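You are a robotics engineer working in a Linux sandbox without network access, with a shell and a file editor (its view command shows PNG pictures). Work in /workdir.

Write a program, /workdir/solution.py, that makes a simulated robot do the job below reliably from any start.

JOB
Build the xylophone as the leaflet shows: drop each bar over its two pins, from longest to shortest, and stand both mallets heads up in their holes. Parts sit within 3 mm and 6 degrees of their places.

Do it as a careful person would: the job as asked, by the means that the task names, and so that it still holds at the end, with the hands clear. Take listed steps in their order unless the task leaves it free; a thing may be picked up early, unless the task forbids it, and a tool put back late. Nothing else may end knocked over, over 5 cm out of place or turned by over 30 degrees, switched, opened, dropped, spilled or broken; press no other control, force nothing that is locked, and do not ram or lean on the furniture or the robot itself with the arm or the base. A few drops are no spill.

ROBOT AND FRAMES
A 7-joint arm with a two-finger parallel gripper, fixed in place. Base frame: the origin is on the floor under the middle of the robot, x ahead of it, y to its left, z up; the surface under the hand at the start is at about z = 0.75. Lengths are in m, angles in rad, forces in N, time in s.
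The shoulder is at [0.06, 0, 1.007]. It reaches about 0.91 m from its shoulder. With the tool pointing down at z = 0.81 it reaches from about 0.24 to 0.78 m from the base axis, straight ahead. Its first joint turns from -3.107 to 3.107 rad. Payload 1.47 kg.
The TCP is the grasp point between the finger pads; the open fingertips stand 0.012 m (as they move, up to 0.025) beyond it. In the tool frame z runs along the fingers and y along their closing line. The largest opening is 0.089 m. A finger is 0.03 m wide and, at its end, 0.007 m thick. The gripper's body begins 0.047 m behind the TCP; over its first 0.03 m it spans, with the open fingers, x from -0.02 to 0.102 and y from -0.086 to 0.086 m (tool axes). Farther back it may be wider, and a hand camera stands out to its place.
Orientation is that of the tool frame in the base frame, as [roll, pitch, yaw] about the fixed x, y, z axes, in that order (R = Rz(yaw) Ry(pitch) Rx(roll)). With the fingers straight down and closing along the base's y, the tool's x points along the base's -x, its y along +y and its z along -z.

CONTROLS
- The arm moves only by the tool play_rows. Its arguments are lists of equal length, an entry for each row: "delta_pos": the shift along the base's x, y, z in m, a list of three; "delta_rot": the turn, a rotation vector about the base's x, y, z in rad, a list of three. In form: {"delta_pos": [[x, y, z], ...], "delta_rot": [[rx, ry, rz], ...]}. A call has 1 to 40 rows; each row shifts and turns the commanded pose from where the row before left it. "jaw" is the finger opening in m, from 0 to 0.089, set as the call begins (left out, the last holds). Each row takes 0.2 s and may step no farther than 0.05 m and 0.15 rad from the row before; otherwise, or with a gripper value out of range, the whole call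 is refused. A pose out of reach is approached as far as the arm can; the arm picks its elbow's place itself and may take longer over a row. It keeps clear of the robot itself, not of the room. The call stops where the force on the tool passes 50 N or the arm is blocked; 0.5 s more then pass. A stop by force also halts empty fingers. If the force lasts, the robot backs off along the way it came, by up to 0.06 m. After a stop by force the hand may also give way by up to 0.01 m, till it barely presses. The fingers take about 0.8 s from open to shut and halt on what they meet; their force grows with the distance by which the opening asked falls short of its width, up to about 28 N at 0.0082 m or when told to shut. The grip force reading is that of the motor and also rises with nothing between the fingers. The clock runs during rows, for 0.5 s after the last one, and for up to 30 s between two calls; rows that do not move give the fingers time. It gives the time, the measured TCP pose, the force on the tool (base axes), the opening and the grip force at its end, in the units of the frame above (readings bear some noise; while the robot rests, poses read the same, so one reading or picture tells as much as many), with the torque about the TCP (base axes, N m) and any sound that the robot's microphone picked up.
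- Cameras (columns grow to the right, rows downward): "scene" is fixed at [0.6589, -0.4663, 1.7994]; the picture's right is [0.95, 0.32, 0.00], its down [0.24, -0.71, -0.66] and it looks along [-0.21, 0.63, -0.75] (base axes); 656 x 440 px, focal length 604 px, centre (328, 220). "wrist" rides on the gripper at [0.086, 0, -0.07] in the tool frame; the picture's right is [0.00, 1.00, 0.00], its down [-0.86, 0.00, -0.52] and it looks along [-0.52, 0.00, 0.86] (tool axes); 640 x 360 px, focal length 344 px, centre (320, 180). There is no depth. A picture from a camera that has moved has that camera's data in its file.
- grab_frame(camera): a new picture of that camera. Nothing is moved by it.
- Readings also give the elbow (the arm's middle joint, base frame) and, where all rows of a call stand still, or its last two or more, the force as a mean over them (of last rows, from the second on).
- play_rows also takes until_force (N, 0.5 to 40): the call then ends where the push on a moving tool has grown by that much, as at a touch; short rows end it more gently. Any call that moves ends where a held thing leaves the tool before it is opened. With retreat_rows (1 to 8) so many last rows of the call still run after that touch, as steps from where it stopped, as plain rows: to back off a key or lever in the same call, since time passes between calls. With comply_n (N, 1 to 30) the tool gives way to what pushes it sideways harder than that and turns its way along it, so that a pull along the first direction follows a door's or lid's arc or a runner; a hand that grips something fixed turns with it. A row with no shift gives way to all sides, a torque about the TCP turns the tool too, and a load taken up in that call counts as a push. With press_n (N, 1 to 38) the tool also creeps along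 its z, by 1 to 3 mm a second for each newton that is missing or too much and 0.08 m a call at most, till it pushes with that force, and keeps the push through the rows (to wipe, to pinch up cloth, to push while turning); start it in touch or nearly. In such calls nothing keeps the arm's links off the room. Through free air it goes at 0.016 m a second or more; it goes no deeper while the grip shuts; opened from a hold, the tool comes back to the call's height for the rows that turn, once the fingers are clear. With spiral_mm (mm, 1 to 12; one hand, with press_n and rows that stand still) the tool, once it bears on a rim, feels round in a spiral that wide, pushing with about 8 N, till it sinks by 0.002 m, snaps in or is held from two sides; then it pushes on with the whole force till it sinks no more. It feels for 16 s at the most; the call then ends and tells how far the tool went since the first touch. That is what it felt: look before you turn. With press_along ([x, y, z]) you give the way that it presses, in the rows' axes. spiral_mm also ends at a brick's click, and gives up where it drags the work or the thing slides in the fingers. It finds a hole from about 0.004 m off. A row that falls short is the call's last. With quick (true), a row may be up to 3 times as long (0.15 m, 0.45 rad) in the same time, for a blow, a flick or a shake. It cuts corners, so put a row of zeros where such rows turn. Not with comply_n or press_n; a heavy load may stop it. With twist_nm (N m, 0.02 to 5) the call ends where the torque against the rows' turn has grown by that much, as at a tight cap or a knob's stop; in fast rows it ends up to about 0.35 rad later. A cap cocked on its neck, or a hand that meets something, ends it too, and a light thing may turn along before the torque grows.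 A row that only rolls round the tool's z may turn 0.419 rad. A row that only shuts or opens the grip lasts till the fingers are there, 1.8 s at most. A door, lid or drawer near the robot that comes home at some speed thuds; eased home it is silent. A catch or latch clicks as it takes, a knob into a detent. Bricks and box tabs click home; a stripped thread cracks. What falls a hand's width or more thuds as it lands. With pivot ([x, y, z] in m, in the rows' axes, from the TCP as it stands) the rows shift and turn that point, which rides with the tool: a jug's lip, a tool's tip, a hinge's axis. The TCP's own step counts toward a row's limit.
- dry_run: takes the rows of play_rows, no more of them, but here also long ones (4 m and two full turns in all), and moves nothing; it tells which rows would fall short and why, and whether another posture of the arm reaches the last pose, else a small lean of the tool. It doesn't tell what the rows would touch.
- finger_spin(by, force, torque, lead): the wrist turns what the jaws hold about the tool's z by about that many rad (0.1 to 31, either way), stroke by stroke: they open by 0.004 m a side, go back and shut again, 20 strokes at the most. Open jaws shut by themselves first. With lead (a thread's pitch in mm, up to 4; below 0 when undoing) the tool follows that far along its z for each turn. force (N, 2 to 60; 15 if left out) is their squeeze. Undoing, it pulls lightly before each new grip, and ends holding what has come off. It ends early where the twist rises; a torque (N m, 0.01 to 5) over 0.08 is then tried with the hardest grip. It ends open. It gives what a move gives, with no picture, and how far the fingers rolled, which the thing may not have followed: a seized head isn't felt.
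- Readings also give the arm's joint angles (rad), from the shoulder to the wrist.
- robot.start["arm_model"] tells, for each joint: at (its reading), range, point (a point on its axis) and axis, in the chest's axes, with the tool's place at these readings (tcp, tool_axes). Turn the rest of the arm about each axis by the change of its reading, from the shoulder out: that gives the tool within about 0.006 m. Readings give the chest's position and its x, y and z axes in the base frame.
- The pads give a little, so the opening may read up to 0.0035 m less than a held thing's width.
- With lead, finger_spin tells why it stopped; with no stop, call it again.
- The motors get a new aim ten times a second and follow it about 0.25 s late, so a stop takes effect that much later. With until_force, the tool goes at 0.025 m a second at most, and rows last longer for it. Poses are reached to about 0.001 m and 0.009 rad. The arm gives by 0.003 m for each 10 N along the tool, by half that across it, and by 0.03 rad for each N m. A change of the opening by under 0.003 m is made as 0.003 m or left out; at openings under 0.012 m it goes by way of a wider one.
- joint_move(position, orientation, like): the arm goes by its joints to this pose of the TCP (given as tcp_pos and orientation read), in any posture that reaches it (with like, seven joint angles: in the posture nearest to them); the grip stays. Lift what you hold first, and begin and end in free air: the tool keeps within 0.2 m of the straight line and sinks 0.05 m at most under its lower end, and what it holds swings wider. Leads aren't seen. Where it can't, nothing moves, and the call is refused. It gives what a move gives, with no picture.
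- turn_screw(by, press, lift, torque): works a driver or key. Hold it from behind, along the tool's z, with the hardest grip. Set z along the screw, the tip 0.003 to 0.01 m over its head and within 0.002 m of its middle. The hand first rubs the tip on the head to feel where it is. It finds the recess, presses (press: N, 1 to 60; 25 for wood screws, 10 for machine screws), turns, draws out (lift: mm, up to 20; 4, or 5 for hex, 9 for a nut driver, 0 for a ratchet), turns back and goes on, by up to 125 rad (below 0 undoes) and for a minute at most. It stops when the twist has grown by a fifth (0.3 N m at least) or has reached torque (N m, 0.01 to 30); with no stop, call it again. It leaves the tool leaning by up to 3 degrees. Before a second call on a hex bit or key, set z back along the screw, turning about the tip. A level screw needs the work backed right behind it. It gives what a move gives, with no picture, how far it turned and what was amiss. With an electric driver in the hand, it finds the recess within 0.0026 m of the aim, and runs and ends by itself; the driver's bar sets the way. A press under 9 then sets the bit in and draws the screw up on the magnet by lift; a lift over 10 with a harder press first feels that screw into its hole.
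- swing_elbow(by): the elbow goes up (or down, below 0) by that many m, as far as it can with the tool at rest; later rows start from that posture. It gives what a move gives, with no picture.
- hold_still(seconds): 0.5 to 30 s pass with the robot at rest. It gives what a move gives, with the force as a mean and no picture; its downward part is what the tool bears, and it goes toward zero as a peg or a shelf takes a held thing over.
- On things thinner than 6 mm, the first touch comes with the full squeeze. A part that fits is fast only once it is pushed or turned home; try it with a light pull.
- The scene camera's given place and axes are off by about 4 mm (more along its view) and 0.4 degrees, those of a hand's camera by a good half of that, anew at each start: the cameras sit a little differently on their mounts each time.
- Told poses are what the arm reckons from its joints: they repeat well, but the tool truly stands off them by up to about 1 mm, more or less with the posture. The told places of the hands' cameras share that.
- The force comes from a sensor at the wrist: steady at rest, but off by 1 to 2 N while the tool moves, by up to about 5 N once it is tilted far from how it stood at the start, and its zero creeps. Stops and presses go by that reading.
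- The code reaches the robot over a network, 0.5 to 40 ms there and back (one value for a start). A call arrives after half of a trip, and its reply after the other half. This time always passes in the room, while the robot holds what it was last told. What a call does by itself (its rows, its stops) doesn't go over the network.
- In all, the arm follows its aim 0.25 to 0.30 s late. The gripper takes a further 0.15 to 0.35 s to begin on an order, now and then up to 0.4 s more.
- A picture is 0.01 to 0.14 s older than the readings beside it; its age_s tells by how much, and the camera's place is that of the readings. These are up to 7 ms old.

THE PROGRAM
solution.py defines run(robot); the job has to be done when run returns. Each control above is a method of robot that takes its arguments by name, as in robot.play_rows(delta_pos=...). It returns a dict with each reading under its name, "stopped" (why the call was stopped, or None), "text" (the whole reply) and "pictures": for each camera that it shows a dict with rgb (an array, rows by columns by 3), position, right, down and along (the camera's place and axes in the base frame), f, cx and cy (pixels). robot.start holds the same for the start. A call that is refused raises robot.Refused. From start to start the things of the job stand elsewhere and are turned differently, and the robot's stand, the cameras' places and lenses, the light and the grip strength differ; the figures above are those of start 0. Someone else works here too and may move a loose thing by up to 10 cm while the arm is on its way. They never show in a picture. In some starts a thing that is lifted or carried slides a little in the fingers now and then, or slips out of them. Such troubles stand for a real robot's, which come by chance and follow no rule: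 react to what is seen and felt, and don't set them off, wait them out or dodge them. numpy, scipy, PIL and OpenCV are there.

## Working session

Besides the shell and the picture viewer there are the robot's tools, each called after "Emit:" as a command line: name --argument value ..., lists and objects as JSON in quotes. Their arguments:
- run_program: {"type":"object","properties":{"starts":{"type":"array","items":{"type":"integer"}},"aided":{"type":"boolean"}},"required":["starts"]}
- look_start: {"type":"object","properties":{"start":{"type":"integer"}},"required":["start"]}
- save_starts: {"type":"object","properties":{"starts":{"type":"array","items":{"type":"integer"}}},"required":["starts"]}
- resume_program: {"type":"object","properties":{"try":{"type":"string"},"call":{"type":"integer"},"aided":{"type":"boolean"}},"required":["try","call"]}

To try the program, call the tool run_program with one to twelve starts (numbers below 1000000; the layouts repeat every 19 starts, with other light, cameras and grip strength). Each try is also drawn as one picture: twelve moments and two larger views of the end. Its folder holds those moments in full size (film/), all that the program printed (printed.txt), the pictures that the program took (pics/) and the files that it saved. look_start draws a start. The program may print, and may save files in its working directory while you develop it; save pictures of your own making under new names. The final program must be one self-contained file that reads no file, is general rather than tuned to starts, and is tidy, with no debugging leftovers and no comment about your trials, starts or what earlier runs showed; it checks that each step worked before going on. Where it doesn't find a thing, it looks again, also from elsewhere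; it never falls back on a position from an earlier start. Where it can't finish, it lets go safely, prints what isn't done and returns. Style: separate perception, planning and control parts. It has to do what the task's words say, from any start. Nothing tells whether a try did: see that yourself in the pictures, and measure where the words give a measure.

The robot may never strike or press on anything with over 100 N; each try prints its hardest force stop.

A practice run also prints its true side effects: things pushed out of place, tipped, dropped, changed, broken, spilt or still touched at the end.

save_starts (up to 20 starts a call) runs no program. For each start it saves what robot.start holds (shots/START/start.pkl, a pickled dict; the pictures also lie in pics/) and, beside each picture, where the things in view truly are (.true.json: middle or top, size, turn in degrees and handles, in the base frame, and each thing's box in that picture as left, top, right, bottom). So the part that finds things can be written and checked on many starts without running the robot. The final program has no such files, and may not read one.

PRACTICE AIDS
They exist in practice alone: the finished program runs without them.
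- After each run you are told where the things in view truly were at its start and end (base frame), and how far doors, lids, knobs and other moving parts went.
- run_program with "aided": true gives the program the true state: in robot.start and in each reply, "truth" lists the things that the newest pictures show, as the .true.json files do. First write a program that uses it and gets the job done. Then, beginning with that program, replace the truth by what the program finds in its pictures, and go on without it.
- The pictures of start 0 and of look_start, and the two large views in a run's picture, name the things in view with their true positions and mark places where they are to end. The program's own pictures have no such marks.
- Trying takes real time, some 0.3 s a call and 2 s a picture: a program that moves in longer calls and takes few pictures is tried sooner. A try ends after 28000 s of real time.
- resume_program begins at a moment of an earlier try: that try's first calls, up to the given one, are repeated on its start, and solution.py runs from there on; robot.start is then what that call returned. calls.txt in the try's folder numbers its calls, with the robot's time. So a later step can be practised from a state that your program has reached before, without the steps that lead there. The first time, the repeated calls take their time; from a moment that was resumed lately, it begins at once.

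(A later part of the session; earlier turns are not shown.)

```bash
cd /workdir && ls && wc -l src/*.py && cat src/a_geo.py
```

```text
dev
old
pics
runs
shots
solution.py
src
start0
  334 src/a_geo.py
  568 src/b_see.py
  434 src/c_plan.py
  141 src/d_ctl.py
  472 src/e_job.py
 1949 total
"""Builds the xylophone: eight bars over their pins, longest first, then both mallets.

The parts of this file: geometry, models of the things, perception, planning,
control and the job itself. Lengths are in m, angles in rad, forces in N.
"""
import copy
import itertools
from collections import namedtuple

import cv2
import numpy as np
from scipy.spatial.transform import Rotation

# =============================================================================
# Geometry
# =============================================================================

X, Y, Z = np.eye(3)


def unit(v):
    return v / (np.linalg.norm(v, axis=-1, keepdims=True) + 1e-12)


def turn(vector):
    """The matrix of a rotation vector."""
    return Rotation.from_rotvec(vector).as_matrix()


def turn_vector(matrix):
    return Rotation.from_matrix(matrix).as_rotvec()


def wrap(angle):
    return (angle + np.pi) % (2 * np.pi) - np.pi


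def heading(v):
    return np.arctan2(v[1], v[0])


def at_z(point, z):
    return np.array([point[0], point[1], z])


def axes_along(x, up=Z):
    """Axes whose x is the given direction and whose z is as near to `up` as can be."""
    x = unit(x)
    y = unit(np.cross(up, x))
    return np.column_stack([x, y, np.cross(x, y)])


def tool_axes(yaw, pitch=0.0, roll=0.0):
    """Fingers down, camera toward `yaw`; a positive pitch swings the fingers that way."""
    return turn(yaw * Z) @ turn(np.pi * X) @ turn(pitch * Y) @ turn(roll * X)


def tool_angles(axes):
    """The yaw, pitch and roll that tool_axes takes."""
    yaw, pitch, roll = Rotation.from_matrix(turn(np.pi * X) @ axes).as_euler("ZYX")
    return np.array([-yaw, pitch, roll])


class Pose:
    """Axes R and origin t of one frame in another."""

    def __init__(self, R=np.eye(3), t=(0.0, 0.0, 0.0)):
        self.R, self.t = np.asarray(R, float), np.asarray(t, float)

    def __matmul__(self, other):
        return Pose(self.R @ other.R, self.place(other.t))

    def inverse(self):
        return Pose(self.R.T, -self.t @ self.R)

    def place(self, points):
        return np.asarray(points) @ self.R.T + self.t

    def local(self, points):
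        return (np.asarray(points) - self.t) @ self.R

    def shifted(self, shift):
        return Pose(self.R, self.t + shift)

    def nudged(self, step):
        """Shifted by step[:3] and turned by step[3:], both in its own axes."""
        return self @ Pose(turn(step[3:]), step[:3])

    def offset(self, other):
        """The step that nudges this pose onto the other."""
        return np.r_[self.local(other.t), turn_vector(self.R.T @ other.R)]

    @property
    def tilt(self):
        return np.arccos(min(1.0, abs(self.R[2, 2])))


class Box:
    """A solid between two corners that are given in the axes of a pose."""

    def __init__(self, low, high, pose=Pose()):
        self.pose = pose @ Pose(t=np.add(low, high) / 2)
        self.half = np.abs(np.subtract(high, low)) / 2

    def at(self, pose):
        return Box(-self.half, self.half, pose @ self.pose)

    def grown(self, margin):
        return Box(-self.half - margin, self.half + margin, self.pose)

    def distance(self, points):
        """How far the points lie outside; below zero inside."""
        beyond = np.abs(self.pose.local(points)) - self.half
        return np.linalg.norm(np.maximum(beyond, 0), axis=-1) + np.minimum(beyond.max(-1), 0)

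    def hides(self, eye, points):
        start = self.pose.local(eye)
        way = self.pose.local(points) - start + 1e-12
        first, second = (-self.half - start) / way, (self.half - start) / way
        enter, leave = np.minimum(first, second).max(-1), np.maximum(first, second).min(-1)
        return (enter < leave) & (enter < 0.99) & (leave > 0)

    def points(self, spacing):
        """A grid of points over its faces."""
        grid = itertools.product(*(np.linspace(-1, 1, 2 + int(2 * h / spacing)) for h in self.half))
        return self.pose.place([self.half * p for p in grid if np.abs(p).max() == 1])


# =============================================================================
# Models of the things
# =============================================================================

TABLE_Z = 0.75

# Outline samples: where they lie, which way the edge runs, the way from the darker to the
# brighter side (zero where that is open), and the part of the thing that they belong to.
Edges = namedtuple("Edges", "point along brighter part")


def line_edges(part, start, end, brighter=(0, 0, 0), spacing=0.005):
    start, end = np.asarray(start, float), np.asarray(end, float)
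    count = max(2, int(np.linalg.norm(end - start) / spacing))
    share = (np.arange(count)[:, None] + 0.5) / count
    return Edges(start + share * (end - start), np.tile(unit(end - start), (count, 1)),
                 np.tile(brighter, (count, 1)), np.full(count, part))


def ring_edges(part, centre, radius, dark_inside=False, axes=np.eye(3), span=np.pi, count=20):
    angle = (np.arange(count)[:, None] + 0.5) / count * 2 * span - span
    out = np.cos(angle) * axes[:, 0] + np.sin(angle) * axes[:, 1]
    return Edges(centre + radius * out, np.cross(axes[:, 2], out), out * dark_inside,
                 np.full(count, part))


def join(pieces):
    return Edges(*(np.concatenate(column) for column in zip(*pieces)))


class Bar:
    """Origin in the middle of the top face, x along the bar, z up."""

    WIDTH, THICKNESS, HOLE_RADIUS = 0.028, 0.012, 0.0031
    MIDDLE, GRIP_WIDTH = 0 * X, WIDTH

    def __init__(self, colour, hue, hue_slack, length):
        self.name, self.hue, self.hue_slack, self.length = colour + " bar", hue, hue_slack, length
        self.node = 0.276 * length
        self.holes = np.array([-self.node * X, self.node * X])
        self.solids = [Box((-length / 2, -self.WIDTH / 2, -self.THICKNESS),
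                           (length / 2, self.WIDTH / 2, 0))]
        self.screens = []

    def edges(self, eye):
        pieces = [ring_edges("hole", hole, self.HOLE_RADIUS) for hole in self.holes]
        half = np.array([self.length, self.WIDTH, 0]) / 2
        for part, out, along in (("side", Y, X), ("side", -Y, X), ("end", X, Y), ("end", -X, Y)):
            middle, run = half * out, (half - 0.002) * along
            slant = unit(eye - middle) @ out
            depths = [0.0] if slant < 0 else [1.0] if slant < 0.2 else [0.0, 1.0]
            for depth in depths:
                edge = middle - depth * self.THICKNESS * Z
                pieces.append(line_edges(part, edge - run, edge + run, spacing=0.004))
        return join(pieces)


class Mallet:
    """Origin at the tip of the shaft, x from the head to the tip."""

    name = "mallet"
    LENGTH, SHAFT_RADIUS, HEAD_RADIUS, TIP_RADIUS = 0.170, 0.005, 0.012, 0.003
    SHAFT = LENGTH - 2 * HEAD_RADIUS
    HEAD = -(LENGTH - HEAD_RADIUS) * X
    MIDDLE, GRIP_WIDTH = -LENGTH / 2 * X, 2 * SHAFT_RADIUS
    solids = [Box((-SHAFT, -SHAFT_RADIUS, -SHAFT_RADIUS), (0, SHAFT_RADIUS, SHAFT_RADIUS)),
              Box(HEAD - HEAD_RADIUS, HEAD + HEAD_RADIUS)]
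    screens = []

    def edges(self, eye):
        across = unit(np.cross(X, eye))
        pieces = [line_edges("shaft", side - 0.005 * X, side - (self.SHAFT - 0.004) * X, spacing=0.003)
                  for side in (self.SHAFT_RADIUS * across, -self.SHAFT_RADIUS * across)]
        rim = np.cross(across, X) * np.sign(-eye[0])
        pieces.append(ring_edges("tip", 0 * X, self.TIP_RADIUS, span=0.8, count=8,
                                 axes=np.column_stack([rim, np.cross(X, rim), X])))
        sight = unit(eye - self.HEAD)
        pieces.append(ring_edges("head", self.HEAD, self.HEAD_RADIUS, span=2.4, count=24,
                                 axes=axes_along(np.cross(sight, np.cross(sight, X)), sight)))
        return join(pieces)


BARS = [Bar(*colour, length=0.170 - 0.007 * k) for k, colour in enumerate(
    [("red", 3, 22), ("orange", 24, 22), ("yellow", 46, 22), ("green", 109, 32),
     ("teal", 175, 32), ("blue", 224, 32), ("purple", 286, 38), ("pink", 335, 34)])]
MALLET = Mallet()


class Socket:
    """A mallet's hole; the origin is in the middle of its rim."""

    RADIUS, DEPTH = 0.00565, 0.036
    screens = []

    def edges(self, eye, centre=0 * X):
        return ring_edges("socket", centre, self.RADIUS, dark_inside=True)


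SOCKET = Socket()


class Frame:
    """Origin on the table under its middle, x toward the mallets' block, z up."""

    name = "frame"
    FIRST_PIN, PIN_PITCH, PIN_RADIUS, PIN_TOP = -0.1595, 0.040, 0.0019, 0.065
    FELT_BOTTOM, FELT_TOP, FELT_HALF_WIDTH = 0.0424, 0.045, 0.0048
    BLOCK = (0.1455, 0.1975, 0.052, 0.048)       # from x, to x, half width, top
    PLATE = (-0.1955, -0.1855, 0.0673, 0.0545)
    SOCKET_X, SOCKET_Y = 0.1745, 0.026

    def __init__(self):
        self.sockets = [np.array([self.SOCKET_X, y, self.BLOCK[3]])
                        for y in (-self.SOCKET_Y, self.SOCKET_Y)]
        self.pins = [self.seat(bar).place(hole) * (1, 1, 0) for bar in BARS for hole in bar.holes]
        self.screens = [Box((x0, -half, 0), (x1, half, top)) for x0, x1, half, top in (self.BLOCK, self.PLATE)]
        self.solids = self.screens + [Box(pin - self.PIN_RADIUS, pin + self.PIN_RADIUS + 0.063 * Z)
                                      for pin in self.pins]
        for side in (-1, 1):
            start, end = self.rail(side, self.PLATE[1]), self.rail(side, self.BLOCK[0])
            self.solids.append(Box((0, -0.0065, 0), (np.linalg.norm(end - start), 0.0065, self.FELT_TOP),
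                                   Pose(axes_along(end - start), start)))

    def seat(self, bar):
        """The pose of a bar that lies over its pins."""
        x = self.FIRST_PIN + self.PIN_PITCH * BARS.index(bar)
        return Pose(turn(np.pi / 2 * Z), (x, 0, self.FELT_TOP + bar.THICKNESS))

    def stand(self, socket):
        """The pose of a mallet that stands in a socket."""
        return Pose(turn(np.pi / 2 * Y), self.sockets[socket] - SOCKET.DEPTH * Z)

    def rail(self, side, x):
        """The point on the table under the middle line of a rail."""
        narrowing = (BARS[1].node - BARS[0].node) / self.PIN_PITCH
        return np.array([x, side * (BARS[0].node + narrowing * (x - self.FIRST_PIN)), 0])

    def edges(self, eye):
        pieces = [SOCKET.edges(eye, socket) for socket in self.sockets]
        for part, (x0, x1, half, top) in (("block", self.BLOCK), ("plate", self.PLATE)):
            corners = np.array([(x0, -half, top), (x1, -half, top), (x1, half, top), (x0, half, top)])
            for start, end in zip(corners, np.roll(corners, 1, axis=0)):
                trim = 0.003 * unit(end - start)
                pieces.append(line_edges(part, start + trim, end - trim, spacing=0.004))
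        for side, out in itertools.product((-1, 1), repeat=2):
            start, end = (self.rail(side, x) + out * self.FELT_HALF_WIDTH * Y for x in (-0.178, 0.138))
            faces_eye = np.cross(end - start, eye - start)[2] * out > 0
            height = (self.FELT_BOTTOM if faces_eye else self.FELT_TOP) * Z
            pieces.append(line_edges("felt", start + height, end + height, out * Y, spacing=0.006))
        for pin in self.pins:
            across = self.PIN_RADIUS * unit(np.cross(Z, eye - pin))
            pieces += [line_edges("pin", foot + 0.047 * Z, foot + 0.061 * Z, spacing=0.0034)
                       for foot in (pin - across, pin + across)]
        return join(pieces)


FRAME = Frame()

# What goes where, in the order of the leaflet; the poses are given in the frame's axes.
Slot = namedtuple("Slot", "name model pose")
SLOTS = ([Slot(bar.name, bar, FRAME.seat(bar)) for bar in BARS]
         + [Slot(f"mallet {socket + 1}", MALLET, FRAME.stand(socket)) for socket in (0, 1)])


class Hand:
    """The gripper's shape in the tool frame."""

    OPEN, FINGER_THICKNESS = 0.089, 0.007
    LEAST_MARGIN = 0.05     # of a mallet's tip in the wrist camera's picture
    CAMERA = Pose(np.column_stack([Y, unit(np.array([-0.86, 0, -0.52])), unit(np.array([-0.52, 0, 0.86]))]),
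                  (0.086, 0, -0.07))
    BODY = [Box((-0.02, -0.06, -0.08), (0.03, 0.06, -0.047)),
            Box((-0.06, -0.06, -0.26), (0.05, 0.06, -0.09)),
            Box((0.06, -0.025, -0.11), (0.102, 0.025, -0.055))]
    BALLS = np.array([(0, -0.05, -0.015, 0.04), (0, 0.05, -0.015, 0.04), (0, 0, -0.1, 0.06),     # centre, radius
                      (0, 0, -0.18, 0.06), (0.085, 0, -0.08, 0.04)])

    @classmethod
    def view_margin(cls, point):
        """The angle by which a point in front of the fingers stays inside the wrist camera's picture."""
        seen = cls.CAMERA.local(point)
        return 0.48 - abs(np.arctan2(seen[1], seen[2]))

    @staticmethod
    def tip(jaw):
        """How far the fingertips stand beyond the TCP."""
        return np.interp(jaw, (0.028, 0.04, 0.06, 0.089), (0.025, 0.024, 0.021, 0.012))

    @classmethod
    def fingers(cls, jaw):
        tip = cls.tip(jaw)
        taper = ((0.0085, 0, 0.004), (0.0115, 0.004, 0.01), (0.016, 0.01, 0.03), (0.026, 0.03, tip + 0.047))
        return [Box((-0.015, side * jaw / 2, tip - start), (0.015, side * (jaw / 2 + thickness), tip - end))
                for side in (-1, 1) for thickness, start, end in taper]

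    @classmethod
    def lowest(cls, tool, jaw):
        """The height of the fingertips' lowest corner."""
        span = jaw / 2 + cls.FINGER_THICKNESS
        return tool.place(list(itertools.product((-0.015, 0.015), (-span, span), [cls.tip(jaw)])))[:, 2].min()


def solids_at(model, pose):
    return [box.at(pose) for box in model.solids]
```

```bash
cd /workdir && cat src/b_see.py
```

```text
# =============================================================================
# Perception
# =============================================================================

class View:
    """A picture, its camera's pose, and the solids that are known to be in the way."""

    def __init__(self, picture, screens=(), mount_error=Pose()):
        self.image = np.asarray(picture["rgb"], np.float32)
        axes = np.column_stack([picture["right"], picture["down"], picture["along"]])
        self.told = Pose(Rotation.from_matrix(axes).as_matrix(), picture["position"])
        self.camera = self.told @ mount_error
        self.focal = picture["f"]
        self.centre = np.array([picture["cx"], picture["cy"]]) - 0.5
        self.screens = list(screens)

    def behind(self, solids, margin=0.002):
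        """The same view with these solids in the way too."""
        view = copy.copy(self)
        view.screens = self.screens + [box.grown(margin) for box in solids]
        return view

    def project(self, points):
        seen = self.camera.local(points)
        return self.centre + self.focal * seen[..., :2] / np.maximum(seen[..., 2:], 1e-3)

    def shows(self, points, screens=(), border=3):
        pixels = self.project(points)
        shown = ((pixels > border) & (pixels < np.array(self.image.shape[1::-1]) - 1 - border)).all(-1)
        for box in itertools.chain(self.screens, screens):
            shown[shown] = ~box.hides(self.camera.t, points[shown])
        return shown

    def colours(self, pixels):
        grid = pixels.reshape(len(pixels), -1, 2).astype(np.float32)
        colours = cv2.remap(self.image, grid, None, cv2.INTER_LINEAR, borderMode=cv2.BORDER_REPLICATE)
        return colours.reshape(*pixels.shape[:-1], 3)


class TopView:
    """A picture redrawn from above, as if all in it lay at one height."""

    def __init__(self, view, z, cell, centre, radius):
        self.z, self.cell = z, cell
        self.corner = np.asarray(centre[:2]) - radius
        rows, columns = np.indices((int(2 * radius / cell),) * 2)
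        points = self.point(np.stack([columns, rows], -1))
        self.image = view.colours(view.project(points))
        self.valid = view.shows(points, border=0)

    def point(self, cells):
        places = self.corner + self.cell * np.asarray(cells)
        return np.concatenate([places, np.full_like(places[..., :1], self.z)], -1)

    def peaks(self, score, apart, count):
        """The (column, row) of the highest peaks that lie at least so far apart."""
        score, found = score.copy(), []
        while len(found) < count and score.max() > 0:
            found.append(cv2.minMaxLoc(score)[3])
            cv2.circle(score, found[-1], int(apart / self.cell), 0, -1)
        return found

    def match(self, terms, size, turns, apart, count, full_circle=True):
        """The best (score, pose) of a pattern, which is given as (map, region, weight) terms.

        A region tells from x and y in the pattern's axes what belongs to it; the score is
        the weighted sum of the maps' means over their regions.
        """
        span = self.cell * np.arange(-int(size / self.cell), int(size / self.cell) + 1)
        east, north = np.meshgrid(span, span)
        maps = {id(values): values for values, _, _ in terms}
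        best, best_yaw = np.zeros((2,) + self.valid.shape, np.float32)
        for yaw in np.arange(turns) * (2 * np.pi if full_circle else np.pi) / turns:
            x, y = east * np.cos(yaw) + north * np.sin(yaw), north * np.cos(yaw) - east * np.sin(yaw)
            kernels = dict.fromkeys(maps, 0)
            for values, region, weight in terms:
                inside = region(x, y)
                kernels[id(values)] += weight * inside / max(1, inside.sum())
            score = sum(cv2.filter2D(maps[key], -1, np.float32(kernels[key])) for key in maps)
            best_yaw[score > best] = yaw
            best = np.maximum(best, score)
        return [(best[row, column], Pose(turn(best_yaw[row, column] * Z), self.point((column, row))))
                for column, row in self.peaks(best, apart, count)]

    def masked(self, values, unseen=0.0):
        return np.where(self.valid, values, unseen).astype(np.float32)

    def lightness(self):
        light = np.log(self.image[..., :2].mean(-1) + 30)
        return self.masked(light, np.median(light))


def hue_and_saturation(colours):
    hsv = cv2.cvtColor(np.float32(colours).reshape(-1, 1, 3) / 255, cv2.COLOR_RGB2HSV)
    hsv = hsv.reshape(np.shape(colours))
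    return hsv[..., 0], hsv[..., 1]


def hue_gap(hue, other):
    return np.abs((hue - other + 180) % 360 - 180)


def ramp(values, low, high):
    return np.clip((values - low) / (high - low), 0, 1)


def warmth(colours):
    return (colours[..., 0] - colours[..., 2]) / (colours.sum(-1) + 30)


def triangulate(views, points):
    """Where the sight lines through the points meet, and by how much they miss it."""
    across = [np.eye(3) - np.outer(way, way)
              for way in (unit(point - view.camera.t) for view, point in zip(views, points))]
    meeting = np.linalg.solve(sum(across), sum(a @ view.camera.t for a, view in zip(across, views)))
    return meeting, max(np.linalg.norm(a @ (meeting - view.camera.t)) for a, view in zip(across, views))


# ---- fitting a model's outline to the edges in pictures ----

EdgeMatch = namedtuple("EdgeMatch", "point normal miss found part")
EDGE_CONTRAST = 5.0        # grey levels a pixel
EDGE_NOISE = 1.5           # pixels; it allows for errors that neighbouring samples share


def match_edges(view, model, pose, reach):
    """For each visible outline sample, how many pixels off the nearest clear edge lies."""
    edges = model.edges(pose.local(view.camera.t))
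    shown = view.shows(pose.place(edges.point), [box.at(pose) for box in model.screens])
    local, along, brighter, part = (column[shown] for column in edges)
    if not shown.any():
        return EdgeMatch(local, np.zeros((0, 2)), np.zeros(0), np.zeros(0, bool), part)
    pixels = view.project(pose.place(local))
    run = unit(view.project(pose.place(local + 1e-4 * along)) - pixels)
    normal = run[:, ::-1] * (1, -1)
    sign = np.sign(((view.project(pose.place(local + 1e-4 * brighter)) - pixels) * normal).sum(1))

    steps = np.arange(-reach - 1, reach + 1.1, 0.5)
    line = pixels[:, None] + steps[:, None] * normal[:, None]
    profile = np.mean([view.colours(line + k * run[:, None]) for k in (-1, 0, 1)], axis=0)
    slope = profile[:, 2:] - profile[:, :-2]
    strength = np.linalg.norm(slope, axis=2) / np.sqrt(3)
    strength[slope[..., 0] * sign[:, None] < 0] = 0
    before, here, after = strength[:, :-2], strength[:, 1:-1], strength[:, 2:]
    peak = (here > before) & (here >= after) & (here > EDGE_CONTRAST)
    merit = peak * np.sqrt(here) * np.exp(-(steps[2:-2] / reach) ** 2)
    best = np.arange(len(pixels)), merit.argmax(1)
    fine = 0.25 * (after[best] - before[best]) / np.maximum(2 * here[best] - before[best] - after[best], 1e-6)
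    return EdgeMatch(local, normal, steps[2:-2][best[1]] + np.clip(fine, -0.25, 0.25), peak[best], part)


def edge_equations(view, model, pose, reach):
    """Weighted linear equations for a step of the pose (6 unknowns) and of the camera (6 more)."""
    match = match_edges(view, model, pose, reach)
    seen = view.camera.local(pose.place(match.point))
    pull = view.focal / seen[:, 2:] * np.c_[match.normal, -(match.normal * seen[:, :2]).sum(1) / seen[:, 2]]
    pull_local = pull @ view.camera.R.T @ pose.R
    rows = np.c_[pull_local, np.cross(match.point, pull_local), -pull, -np.cross(seen, pull), match.miss]
    weight = match.found / np.sqrt(1 + (match.miss / (0.3 * reach)) ** 2) / EDGE_NOISE
    return rows * weight[:, None]


def fit_pose(model, pose, views, spread, reaches=(6, 4, 3, 2, 2), anchor=None):
    """The pose whose outline fits the views; it is drawn to the anchor within `spread`."""
    anchor, prior = anchor or pose, np.diag(1 / np.asarray(spread))
    for reach in reaches:
        rows = np.vstack([edge_equations(view, model, pose, reach) for view in views])
        step = np.linalg.lstsq(np.vstack([rows[:, :6], prior]),
                               np.r_[rows[:, 12], prior @ pose.offset(anchor)], rcond=None)[0]
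        pose = pose.nudged(step)
    return pose


def support(model, pose, views, tolerance=1.0):
    """For each part in view, and for "all", the share of its outline that lies on an edge."""
    matches = [match_edges(view, model, pose, 2) for view in views]
    good = np.concatenate([match.found & (np.abs(match.miss) < tolerance) for match in matches])
    part = np.concatenate([match.part for match in matches])
    shares = {name: good[part == name].mean() for name in set(part) if (part == name).sum() >= 6}
    return {**shares, "all": good.sum() / max(len(good), 30)}


def merit(model, pose, views, tolerance):
    """The support with each part counted alike."""
    return np.mean(list(support(model, pose, views, tolerance).values()))


# ---- the frame ----

ON_TABLE = (0.02, 0.02, 0.0006, 0.002, 0.002, 0.1)


def level(pose):
    """The same place and heading, flat on the table."""
    return Pose(turn(heading(pose.R[:, 0]) * Z), (pose.t[0], pose.t[1], TABLE_Z))


def frame_guesses(view, centre, radius, filled):
    """Poses at which warm wood, grey felt and the seated bars' colours lie as on the frame."""
    top = TopView(view, TABLE_Z + FRAME.BLOCK[3] + (0.006 if filled else 0), 0.003, centre, radius)
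    hue, saturation = hue_and_saturation(top.image)
    wood = top.masked(ramp(warmth(top.image), 0.04, 0.16) * (hue_gap(hue, 38) < 24), 0.4)
    light = top.lightness()
    seated = [slot for slot in filled if slot.model is not MALLET]
    covered = max((slot.pose.t[0] + 0.016 for slot in seated), default=FRAME.PLATE[1])

    def off_rail(x, y):
        return np.abs(y) - np.interp(x, (-0.2, 0.2), [FRAME.rail(1, end)[1] for end in (-0.2, 0.2)])

    def bare(x):
        return (x > covered) & (x < FRAME.BLOCK[0])

    def on(x, y, part, margin=0.0):
        return (x > part[0] - margin) & (x < part[1] + margin) & (np.abs(y) < part[2] + margin)

    def socket(x, y):
        return np.hypot(x - FRAME.SOCKET_X, np.abs(y) - FRAME.SOCKET_Y) < SOCKET.RADIUS

    def around(x, y):
        body = on(x, y, FRAME.BLOCK, 0.004) | on(x, y, FRAME.PLATE, 0.004) | (np.abs(x) < 0.19) & (off_rail(x, y) < 0.01)
        return (np.abs(x) < 0.22) & (np.abs(y) < 0.09) & ~body & ~on(x, y, (FRAME.PLATE[1], covered, 0.09))

    def felt(x, y):
        return bare(x) & (np.abs(off_rail(x, y)) < 0.004)

    def under(slot):
        return lambda x, y: (np.abs(x - slot.pose.t[0]) < Bar.WIDTH / 2) & (np.abs(y) < slot.model.length / 2)

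    share = 1 - len(seated) / len(BARS)
    terms = [(wood, lambda x, y: bare(x) & (off_rail(x, y) < -0.008), share),
             (wood, felt, -0.7 * share), (light, felt, -0.6 * share),
             (wood, lambda x, y: on(x, y, FRAME.BLOCK), 0.4),
             (light, lambda x, y: on(x, y, FRAME.BLOCK), 1.0 + 0.6 * share), (light, socket, -1.0),
             (light, lambda x, y: on(x, y, FRAME.PLATE), 0.6),
             (wood, around, -0.7), (light, around, -0.6)]
    for wave in (np.cos, np.sin):
        tint = top.masked(wave(np.radians(hue)) * ramp(saturation, 0.15, 0.4))
        terms += [(tint, under(slot), 0.35 * wave(np.radians(slot.model.hue))) for slot in seated]
    return [level(pose) for _, pose in top.match(terms, 0.24, 120, 0.02, 6)]


def fit_frame(guess, views, reaches=(8, 6, 4, 3, 2, 2)):
    return fit_pose(FRAME, guess, views, ON_TABLE, reaches, anchor=level(guess))


def fit_mount(frame, mount_error, views):
    """The frame's pose, the wrist camera's error on its mount, and how well they fit each view.

    At the end each view gets a small error of its own, as the arm stands a little off its readings.
    """
    errors = [mount_error] + [Pose()] * len(views)
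    for reach, slack in ((8, 0.1), (6, 0.1), (4, 0.1), (3, 0.5), (2, 1), (2, 1), (2, 1)):
        spread = np.r_[0.02, 0.02, 0.0002, 0.001, 0.001, 0.1, [0.003] * 3, [0.004] * 3,
                       slack * np.tile([0.0004] * 3 + [0.0015] * 3, len(views))]
        wanted = np.concatenate([frame.offset(level(frame))] + [error.offset(Pose()) for error in errors])
        blocks = [np.c_[np.diag(1 / spread), wanted / spread]]
        for view, own_error, own in zip(views, errors[1:], np.eye(len(views))):
            view.camera = view.told @ errors[0] @ own_error
            rows = edge_equations(view, FRAME, frame, reach)
            blocks.append(np.c_[rows[:, :12], np.kron(own, rows[:, 6:12]), rows[:, 12]])
        rows = np.vstack(blocks)
        steps = np.linalg.lstsq(rows[:, :-1], rows[:, -1], rcond=None)[0].reshape(-1, 6)
        frame, *errors = (pose.nudged(step) for pose, step in zip([frame] + errors, steps))
    return frame, errors[0], [support(FRAME, frame, [view], 0.7)["all"] for view in views]


def calibrate_mount(frame, views):
    """The best of the fits that begin with the camera at several depths on its mount."""
    return max((fit_mount(frame, Pose(t=depth * Z), views) for depth in np.arange(-0.006, 0.0061, 0.002)),
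               key=lambda fit: sum(fit[2]))


def follow_frame(frame, view):
    """The frame's pose as a near view shows it, or None if it no longer stands there."""
    spread = (0.0015, 0.0015, 0.0006, 0.002, 0.002, 0.006)
    fits = [fit_pose(FRAME, frame, [view], spread, reaches, anchor=level(frame))
            for reaches in ((2, 2, 2), (6, 4, 3, 2, 2), (16, 12, 8, 6, 4, 3, 2, 2))]
    best = max(fits, key=lambda pose: merit(FRAME, pose, [view], 1.0))
    return best if support(FRAME, best, [view])["all"] > 0.45 else None


# ---- bars ----

LYING_Z = TABLE_Z + 0.024       # about the height of things that lie on their boards
LOOSE = (0.01, 0.01, 0.01, 0.5, 0.3, 0.3)


def bar_guesses(view, bar, centre, radius):
    """Poses of strips with this bar's colour and size, the best first; for far views."""
    top = TopView(view, LYING_Z, 0.004, centre, radius)
    slack = 14 if hue_gap(bar.hue, 35) < 15 else bar.hue_slack      # orange and yellow are close to wood
    like = top.masked(ramp(hue_gap(hue_and_saturation(top.image)[0], bar.hue), slack, slack / 3)
                      * ramp(np.ptp(top.image, axis=-1), 15, 90))

    def within(x, y, margin):
        return (np.abs(x) < bar.length / 2 + margin) & (np.abs(y) < bar.WIDTH / 2 + margin)

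    terms = [(like, lambda x, y: within(x, y, -0.002), 1.0),
             (like, lambda x, y: within(x, y, 0.03) & ~within(x, y, 0.012), -1.5)]
    return [pose for score, pose in top.match(terms, 0.115, 24, 0.07, 3, full_circle=False) if score > 0.12]


def find_holes(view, centre, radius):
    """Small spots that differ from a plain surround: their places and that surround's colours."""
    top = TopView(view, centre[2], 0.001, centre, radius)
    smooth = cv2.GaussianBlur(top.image, None, 1.2)
    ring = np.array([np.roll(smooth, (round(7 * np.sin(a)), round(7 * np.cos(a))), (0, 1))
                     for a in np.arange(8) * np.pi / 4])
    surround = ring.mean(0)
    contrast = np.linalg.norm(smooth - surround, axis=-1)
    unevenness = np.linalg.norm(ring - surround, axis=-1).max(0)
    score = top.masked((contrast - unevenness - 8) / (np.linalg.norm(surround, axis=-1) + 40) - 0.05)
    holes = []
    for column, row in top.peaks(score * (hue_and_saturation(surround)[1] > 0.06), 0.008, 40):
        rows, columns = np.mgrid[row - 5:row + 6, column - 5:column + 6].clip(0, len(score) - 1)
        weight = np.linalg.norm(smooth[rows, columns] - surround[row, column], axis=-1)
        weight = ramp(weight / weight.max(), 0.35, 0.6)
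        middle = np.average(columns, weights=weight), np.average(rows, weights=weight)
        holes.append((top.point(middle), surround[row, column]))
    return holes


def hole_pairs(view, holes, bar):
    """The pairs of holes that may be this bar's, the likeliest first."""
    mine = [point for point, colour in holes if hue_gap(hue_and_saturation(colour)[0], bar.hue) < bar.hue_slack]
    pairs = []
    for first, second in itertools.combinations(mine, 2):
        stretch = np.linalg.norm(second - first) / (2 * bar.node)
        if not 0.75 < stretch < 1.45:
            continue
        line = first + np.r_[-0.22, np.linspace(0.15, 0.85, 9), 1.22][:, None] * (second - first)
        line = line[view.shows(line)]
        hue = hue_and_saturation(view.colours(view.project(line)))[0] if len(line) > 5 else np.full(1, np.nan)
        gaps = np.sort(hue_gap(hue, bar.hue)) / bar.hue_slack
        if gaps[-3:][0] < 1:
            pairs.append((2 * gaps.mean() + abs(stretch - 1) / 0.15, np.array([first, second])))
    return [pair for _, pair in sorted(pairs, key=lambda scored: scored[0])[:3]]


def pose_from_holes(pair):
    return Pose(axes_along(pair[1] - pair[0]), pair.mean(0))


def fit_bar(bar, guess, views):
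    """The bar's pose and how well it fits; of the guess, only the line of the holes counts."""
    rolled = [guess.nudged(np.r_[0, 0, 0, roll, 0, 0]) for roll in np.radians(np.arange(-54, 55, 6))]
    rolled.sort(key=lambda pose: -support(bar, pose, views, 1.6)["all"])
    fits = [fit_pose(bar, pose, views, LOOSE, (3, 3, 2, 2)) for pose in [guess] + rolled[:2]]
    return max(((pose, support(bar, pose, views)["all"]) for pose in fits), key=lambda fit: fit[1])


def bars_from_two_views(views, centre, bars):
    """The poses of those of the bars that both views show."""
    holes = [find_holes(view, centre, 0.22) for view in views]
    poses = {bar: bar_from_two_views(bar, views, holes) for bar in bars}
    return {bar: pose for bar, pose in poses.items() if pose is not None}


def bar_from_two_views(bar, views, holes):
    """The bar's pose, or None unless both views show it at the same place and in its true size."""
    best, best_support = None, 0.55
    for first, second in itertools.product(*(hole_pairs(v, h, bar) for v, h in zip(views, holes))):
        if (first[1] - first[0]) @ (second[1] - second[0]) < 0:
            second = second[::-1]
        points, misses = zip(*(triangulate(views, seen) for seen in zip(first, second)))
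        if max(misses) < 0.0015 and abs(np.linalg.norm(points[1] - points[0]) - 2 * bar.node) < 0.002:
            pose, share = fit_bar(bar, pose_from_holes(np.array(points)), views)
            if share > best_support and pose.tilt < 0.95:
                best, best_support = pose, share
    return best


# ---- mallets ----

ROUND = (0.01, 0.01, 0.01, 1e-4, 0.3, 0.3)


def mallet_guesses(view, centre, radius, cell):
    """Poses of pale sticks with a dark ball at one end, the best first."""
    top = TopView(view, centre[2], cell, centre, radius)
    light = top.lightness()
    hue, saturation = hue_and_saturation(top.image)
    wood = top.masked((hue_gap(hue, 42) < 22) * ramp(saturation, 0.08, 0.2) * ramp(saturation, 0.75, 0.6)
                      * ramp(top.image[..., 0], 70, 120))
    black = top.masked(ramp(top.image.max(-1), 150, 60) * ramp(warmth(top.image), 0.09, 0.03))
    middle = MALLET.LENGTH / 2

    def beside(x, y, side, near, far):
        return (x < middle - 0.004) & (x > middle - MALLET.SHAFT) & (side * y >= near) & (side * y < far)

    def head(x, y):
        return np.hypot(x - middle - MALLET.HEAD[0], y) < 0.009

    def shaft(x, y):
        return beside(x, y, 1, -0.0035, 0.0035)

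    def past_tip(x, y):
        return (np.abs(x - middle - 0.009) < 0.005) & (np.abs(y) < 0.004)

    terms = [(light, shaft, 1.6), (light, head, -0.4), (light, past_tip, -0.2),
             (wood, shaft, 0.6), (wood, head, -0.3), (black, head, 0.6), (black, shaft, -0.6)]
    for side in (-1, 1):
        flank = lambda x, y, side=side: beside(x, y, side, 0.008, 0.016)
        terms += [(light, flank, -0.5), (wood, flank, -0.2)]
    return [pose.nudged(np.r_[middle, 0, 0, 0, 0, 0])
            for score, pose in top.match(terms, 0.105, 120, 0.025, 6) if score > 0.9]


def mallet_fits(pose, views):
    """Whether the views show a mallet's outline there, with a head much darker than the shaft."""
    shares = support(MALLET, pose, views, 1.3)
    head = pose.place(MALLET.HEAD) + 0.005 * np.array([X, -X, Y, -Y, Z])
    shaft = pose.place(np.linspace(-0.01 * X, -0.13 * X, 9))
    dark, pale = (np.median([view.colours(view.project(points)).sum(-1) for view in views]) for points in (head, shaft))
    return shares.get("shaft", 0) > 0.6 and shares.get("head", 0) > 0.42 and shares.get("tip", 0) > 0.3 and dark < 0.48 * pale


def mallets_in(view, centre, radius):
    """The mallets that a wrist view shows at about the centre's height."""
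    fits = [fit_pose(MALLET, guess, [view], (0.01, 0.01, 0.003, 1e-4, 0.04, 0.3), (7, 5, 4, 3, 2, 2))
            for guess in mallet_guesses(view, centre, radius, 0.002)]
    return [pose for pose in fits if mallet_fits(pose, [view])]


def mallet_from_two_views(views, centre):
    """A lying mallet's pose, or None unless both views show it at the same place."""
    for pair in itertools.product(*(mallets_in(view, centre, 0.2) for view in views)):
        (tip, head), misses = zip(*(triangulate(views, [pose.place(point) for pose in pair])
                                    for point in (0 * X, MALLET.HEAD)))
        if max(misses) < 0.003 and abs(np.linalg.norm(tip - head) + MALLET.HEAD[0]) < 0.008:
            pose = fit_pose(MALLET, Pose(axes_along(tip - head), tip), views, ROUND, (4, 3, 2, 2))
            if mallet_fits(pose, views) and abs(pose.R[2, 0]) < 0.8:
                return pose
    return None


def leads(view, model, centre):
    """The places at which one view seems to show a loose part, the likeliest first."""
    if model is MALLET:
        return [pose.place(MALLET.MIDDLE) for pose in mallets_in(view, centre, 0.3)]
    return [pair.mean(0) for pair in hole_pairs(view, find_holes(view, centre, 0.3), model)]


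# ---- what the hand holds, and what lies near where it is expected ----

def search_pose(model, expected, views, steps, spread):
    """Fits from the best few of the poses that the steps lead to; gives the pose and its support."""
    starts = sorted((expected.nudged(step) for step in steps), key=lambda pose: -merit(model, pose, views, 2.0))
    fits = [fit_pose(model, pose, views, spread, (6, 4, 3, 2, 2)) for pose in starts[:6]]
    best = max(fits, key=lambda pose: merit(model, pose, views, 0.8))
    return best, support(model, best, views)


def pad_slides(pivot, along, across, tilts):
    """The steps by which a thing may have slid and swung between the pads."""
    for x, z, pitch in itertools.product(along, across, tilts):
        yield np.r_[np.array([x, 0, z]) + pivot - turn(pitch * Y) @ pivot, 0, pitch, 0]


def held_bar(bar, expected, view, tool):
    """The pose of the bar between the fingers, or None."""
    def sure(shares):
        return shares.get("hole", 0) > 0.55 and shares.get("side", 0) > 0.55

    spread = (0.004, 0.002, 0.002, 0.01, 0.06, 0.03)
    pose = fit_pose(bar, expected, [view], spread, (8, 6, 4, 3, 2, 2))
    if sure(support(bar, pose, [view])):
        return pose
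    steps = pad_slides(expected.local(tool.place(0.02 * Z)), np.arange(-0.024, 0.025, 0.002),
                       (-0.005, -0.0025, 0, 0.0025), np.arange(-0.36, 0.37, 0.06))
    pose, shares = search_pose(bar, expected, [view], steps, spread)
    return pose if sure(shares) else None


def held_mallet(expected, view, tool):
    """The pose of the mallet between the fingers, or None."""
    def sure(shares):
        return shares.get("tip", 0) > 0.5 and shares.get("shaft", 0) > 0.5

    pose = fit_pose(MALLET, expected, [view], (0.002, 0.002, 0.001, 1e-4, 0.012, 0.02), (5, 4, 3, 2, 2))
    if sure(support(MALLET, pose, [view])):
        return pose
    steps = pad_slides(expected.local(tool.place(0.012 * Z)), np.arange(-0.02, 0.021, 0.0015),
                       (0,), np.arange(-0.4, 0.41, 0.05))
    pose, shares = search_pose(MALLET, expected, [view], steps, (0.005, 0.002, 0.005, 1e-4, 0.06, 0.02))
    return pose if sure(shares) else None


def held_part(view, model, expected, tool):
    return held_mallet(expected, view, tool) if model is MALLET else held_bar(model, expected, view, tool)


def still_there(view, model, pose):
    """The pose of a loose part as a near view shows it, or None if it has gone from there."""
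    now = fit_pose(model, pose, [view], (0.002, 0.002, 0.0005, 0.01, 0.01, 0.02), (5, 4, 3, 2))
    note("pre", pose.offset(now), support(model, now, [view]))
    return now if support(model, now, [view])["all"] > 0.5 else None


def with_tip_at_height(mallet, view, z, tool):
    """The held mallet's pose once a touch has told the height of its tip."""
    eye = view.camera.t
    tip = eye + (mallet.t - eye) * (z - eye[2]) / (mallet.t[2] - eye[2])
    pinched = mallet.place(mallet.local(tool.t) * X)
    return Pose(axes_along(tip - pinched, mallet.R[:, 2]), tip)


def socket_centre(view, expected):
    """The middle of a socket's rim, which lies near the expected point and at its height."""
    pose = fit_pose(SOCKET, Pose(t=expected), [view], (0.004, 0.004) + (1e-5,) * 4, (8, 5, 3, 2, 2))
    note("socket", pose.t - expected, support(SOCKET, pose, [view]))
    return pose.t if support(SOCKET, pose, [view]).get("socket", 0) > 0.5 else expected


def standing_mallet(views, stand):
    """The pose of a mallet that stands in its socket, leaning as far as that allows; and its support."""
    leans = (np.r_[0, 0, 0, 0, pitch, yaw] for pitch, yaw in itertools.product(np.arange(-0.06, 0.061, 0.015), repeat=2))
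    pose, _ = search_pose(MALLET, stand, views, leans, (0.003, 0.001, 0.001, 1e-4, 0.03, 0.03))
    return pose, support(MALLET, pose, views, 1.3)


def lean_of(views, stand):
    """How far the head of a standing mallet is off upright, as a vector."""
    pose, shares = standing_mallet(views, stand)
    note("lean", stand.offset(pose), shares)
    return (pose.place(MALLET.HEAD) - stand.place(MALLET.HEAD)) * (1, 1, 0)


def is_at(model, pose, place):
    """Whether a measured pose is that of a part in its place; a single view tells heights roughly."""
    shift = pose.place(model.MIDDLE) - place.place(model.MIDDLE)
    cosine = pose.R[:, 0] @ place.R[:, 0]
    if model is MALLET:
        return cosine > np.cos(0.1) and np.linalg.norm(shift) < 0.008
    return abs(cosine) > np.cos(0.06) and pose.tilt < 0.08 and np.all(np.abs(shift) < (0.0035, 0.0035, 0.0045))


def shows_in_place(view, model, place):
    """Whether the view shows a bar on its seat, or a mallet in its socket."""
    if model is MALLET:
        pose, shares = standing_mallet([view], place)
        seen = shares.get("shaft", 0) > 0.68 and shares.get("head", 0) > 0.5
    else:
        pose = fit_pose(model, place, [view], (0.003, 0.003, 0.002, 0.02, 0.05, 0.05), (5, 4, 3, 2, 2))
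        shares = support(model, pose, [view])
        seen = shares.get("side", 0) > 0.65 and shares.get("end", 1) > 0.45
    note("in place", model.name, place.offset(pose), shares)
    return seen and is_at(model, pose, place)


def bare_places(view, centre):
    """Level poses on bare table with room for a part and the fingers, the nearest first."""
    top = TopView(view, TABLE_Z, 0.004, centre, 0.35)
    image, light = cv2.GaussianBlur(top.image, None, 0.8), top.lightness()
    tint = image / (image.sum(-1, keepdims=True) + 1)
    grey = top.valid & (hue_and_saturation(image)[1] < 0.25) & (image.max(-1) > 50)
    if not grey.any():
        return []
    busy = top.masked((cv2.morphologyEx(light, cv2.MORPH_GRADIENT, np.ones((3, 3))) > 0.22)
                      | (np.abs(tint - np.median(tint[grey], axis=0)).sum(-1) > 0.07)
                      | (np.abs(light - np.median(light[grey])) > 0.4), 1.0)
    points = top.point(np.stack(np.indices(busy.shape)[::-1], -1))
    nearness = top.masked(1 - np.linalg.norm(points[..., :2] - centre[:2], axis=-1))
    terms = [(nearness, lambda x, y: np.hypot(x, y) < 0.01, 1.0),
             (busy, lambda x, y: (np.abs(x) < 0.1) & (np.abs(y) < 0.04), -8.0)]
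    return [pose for score, pose in top.match(terms, 0.11, 12, 0.04, 6, full_circle=False) if score > 0.55]
```

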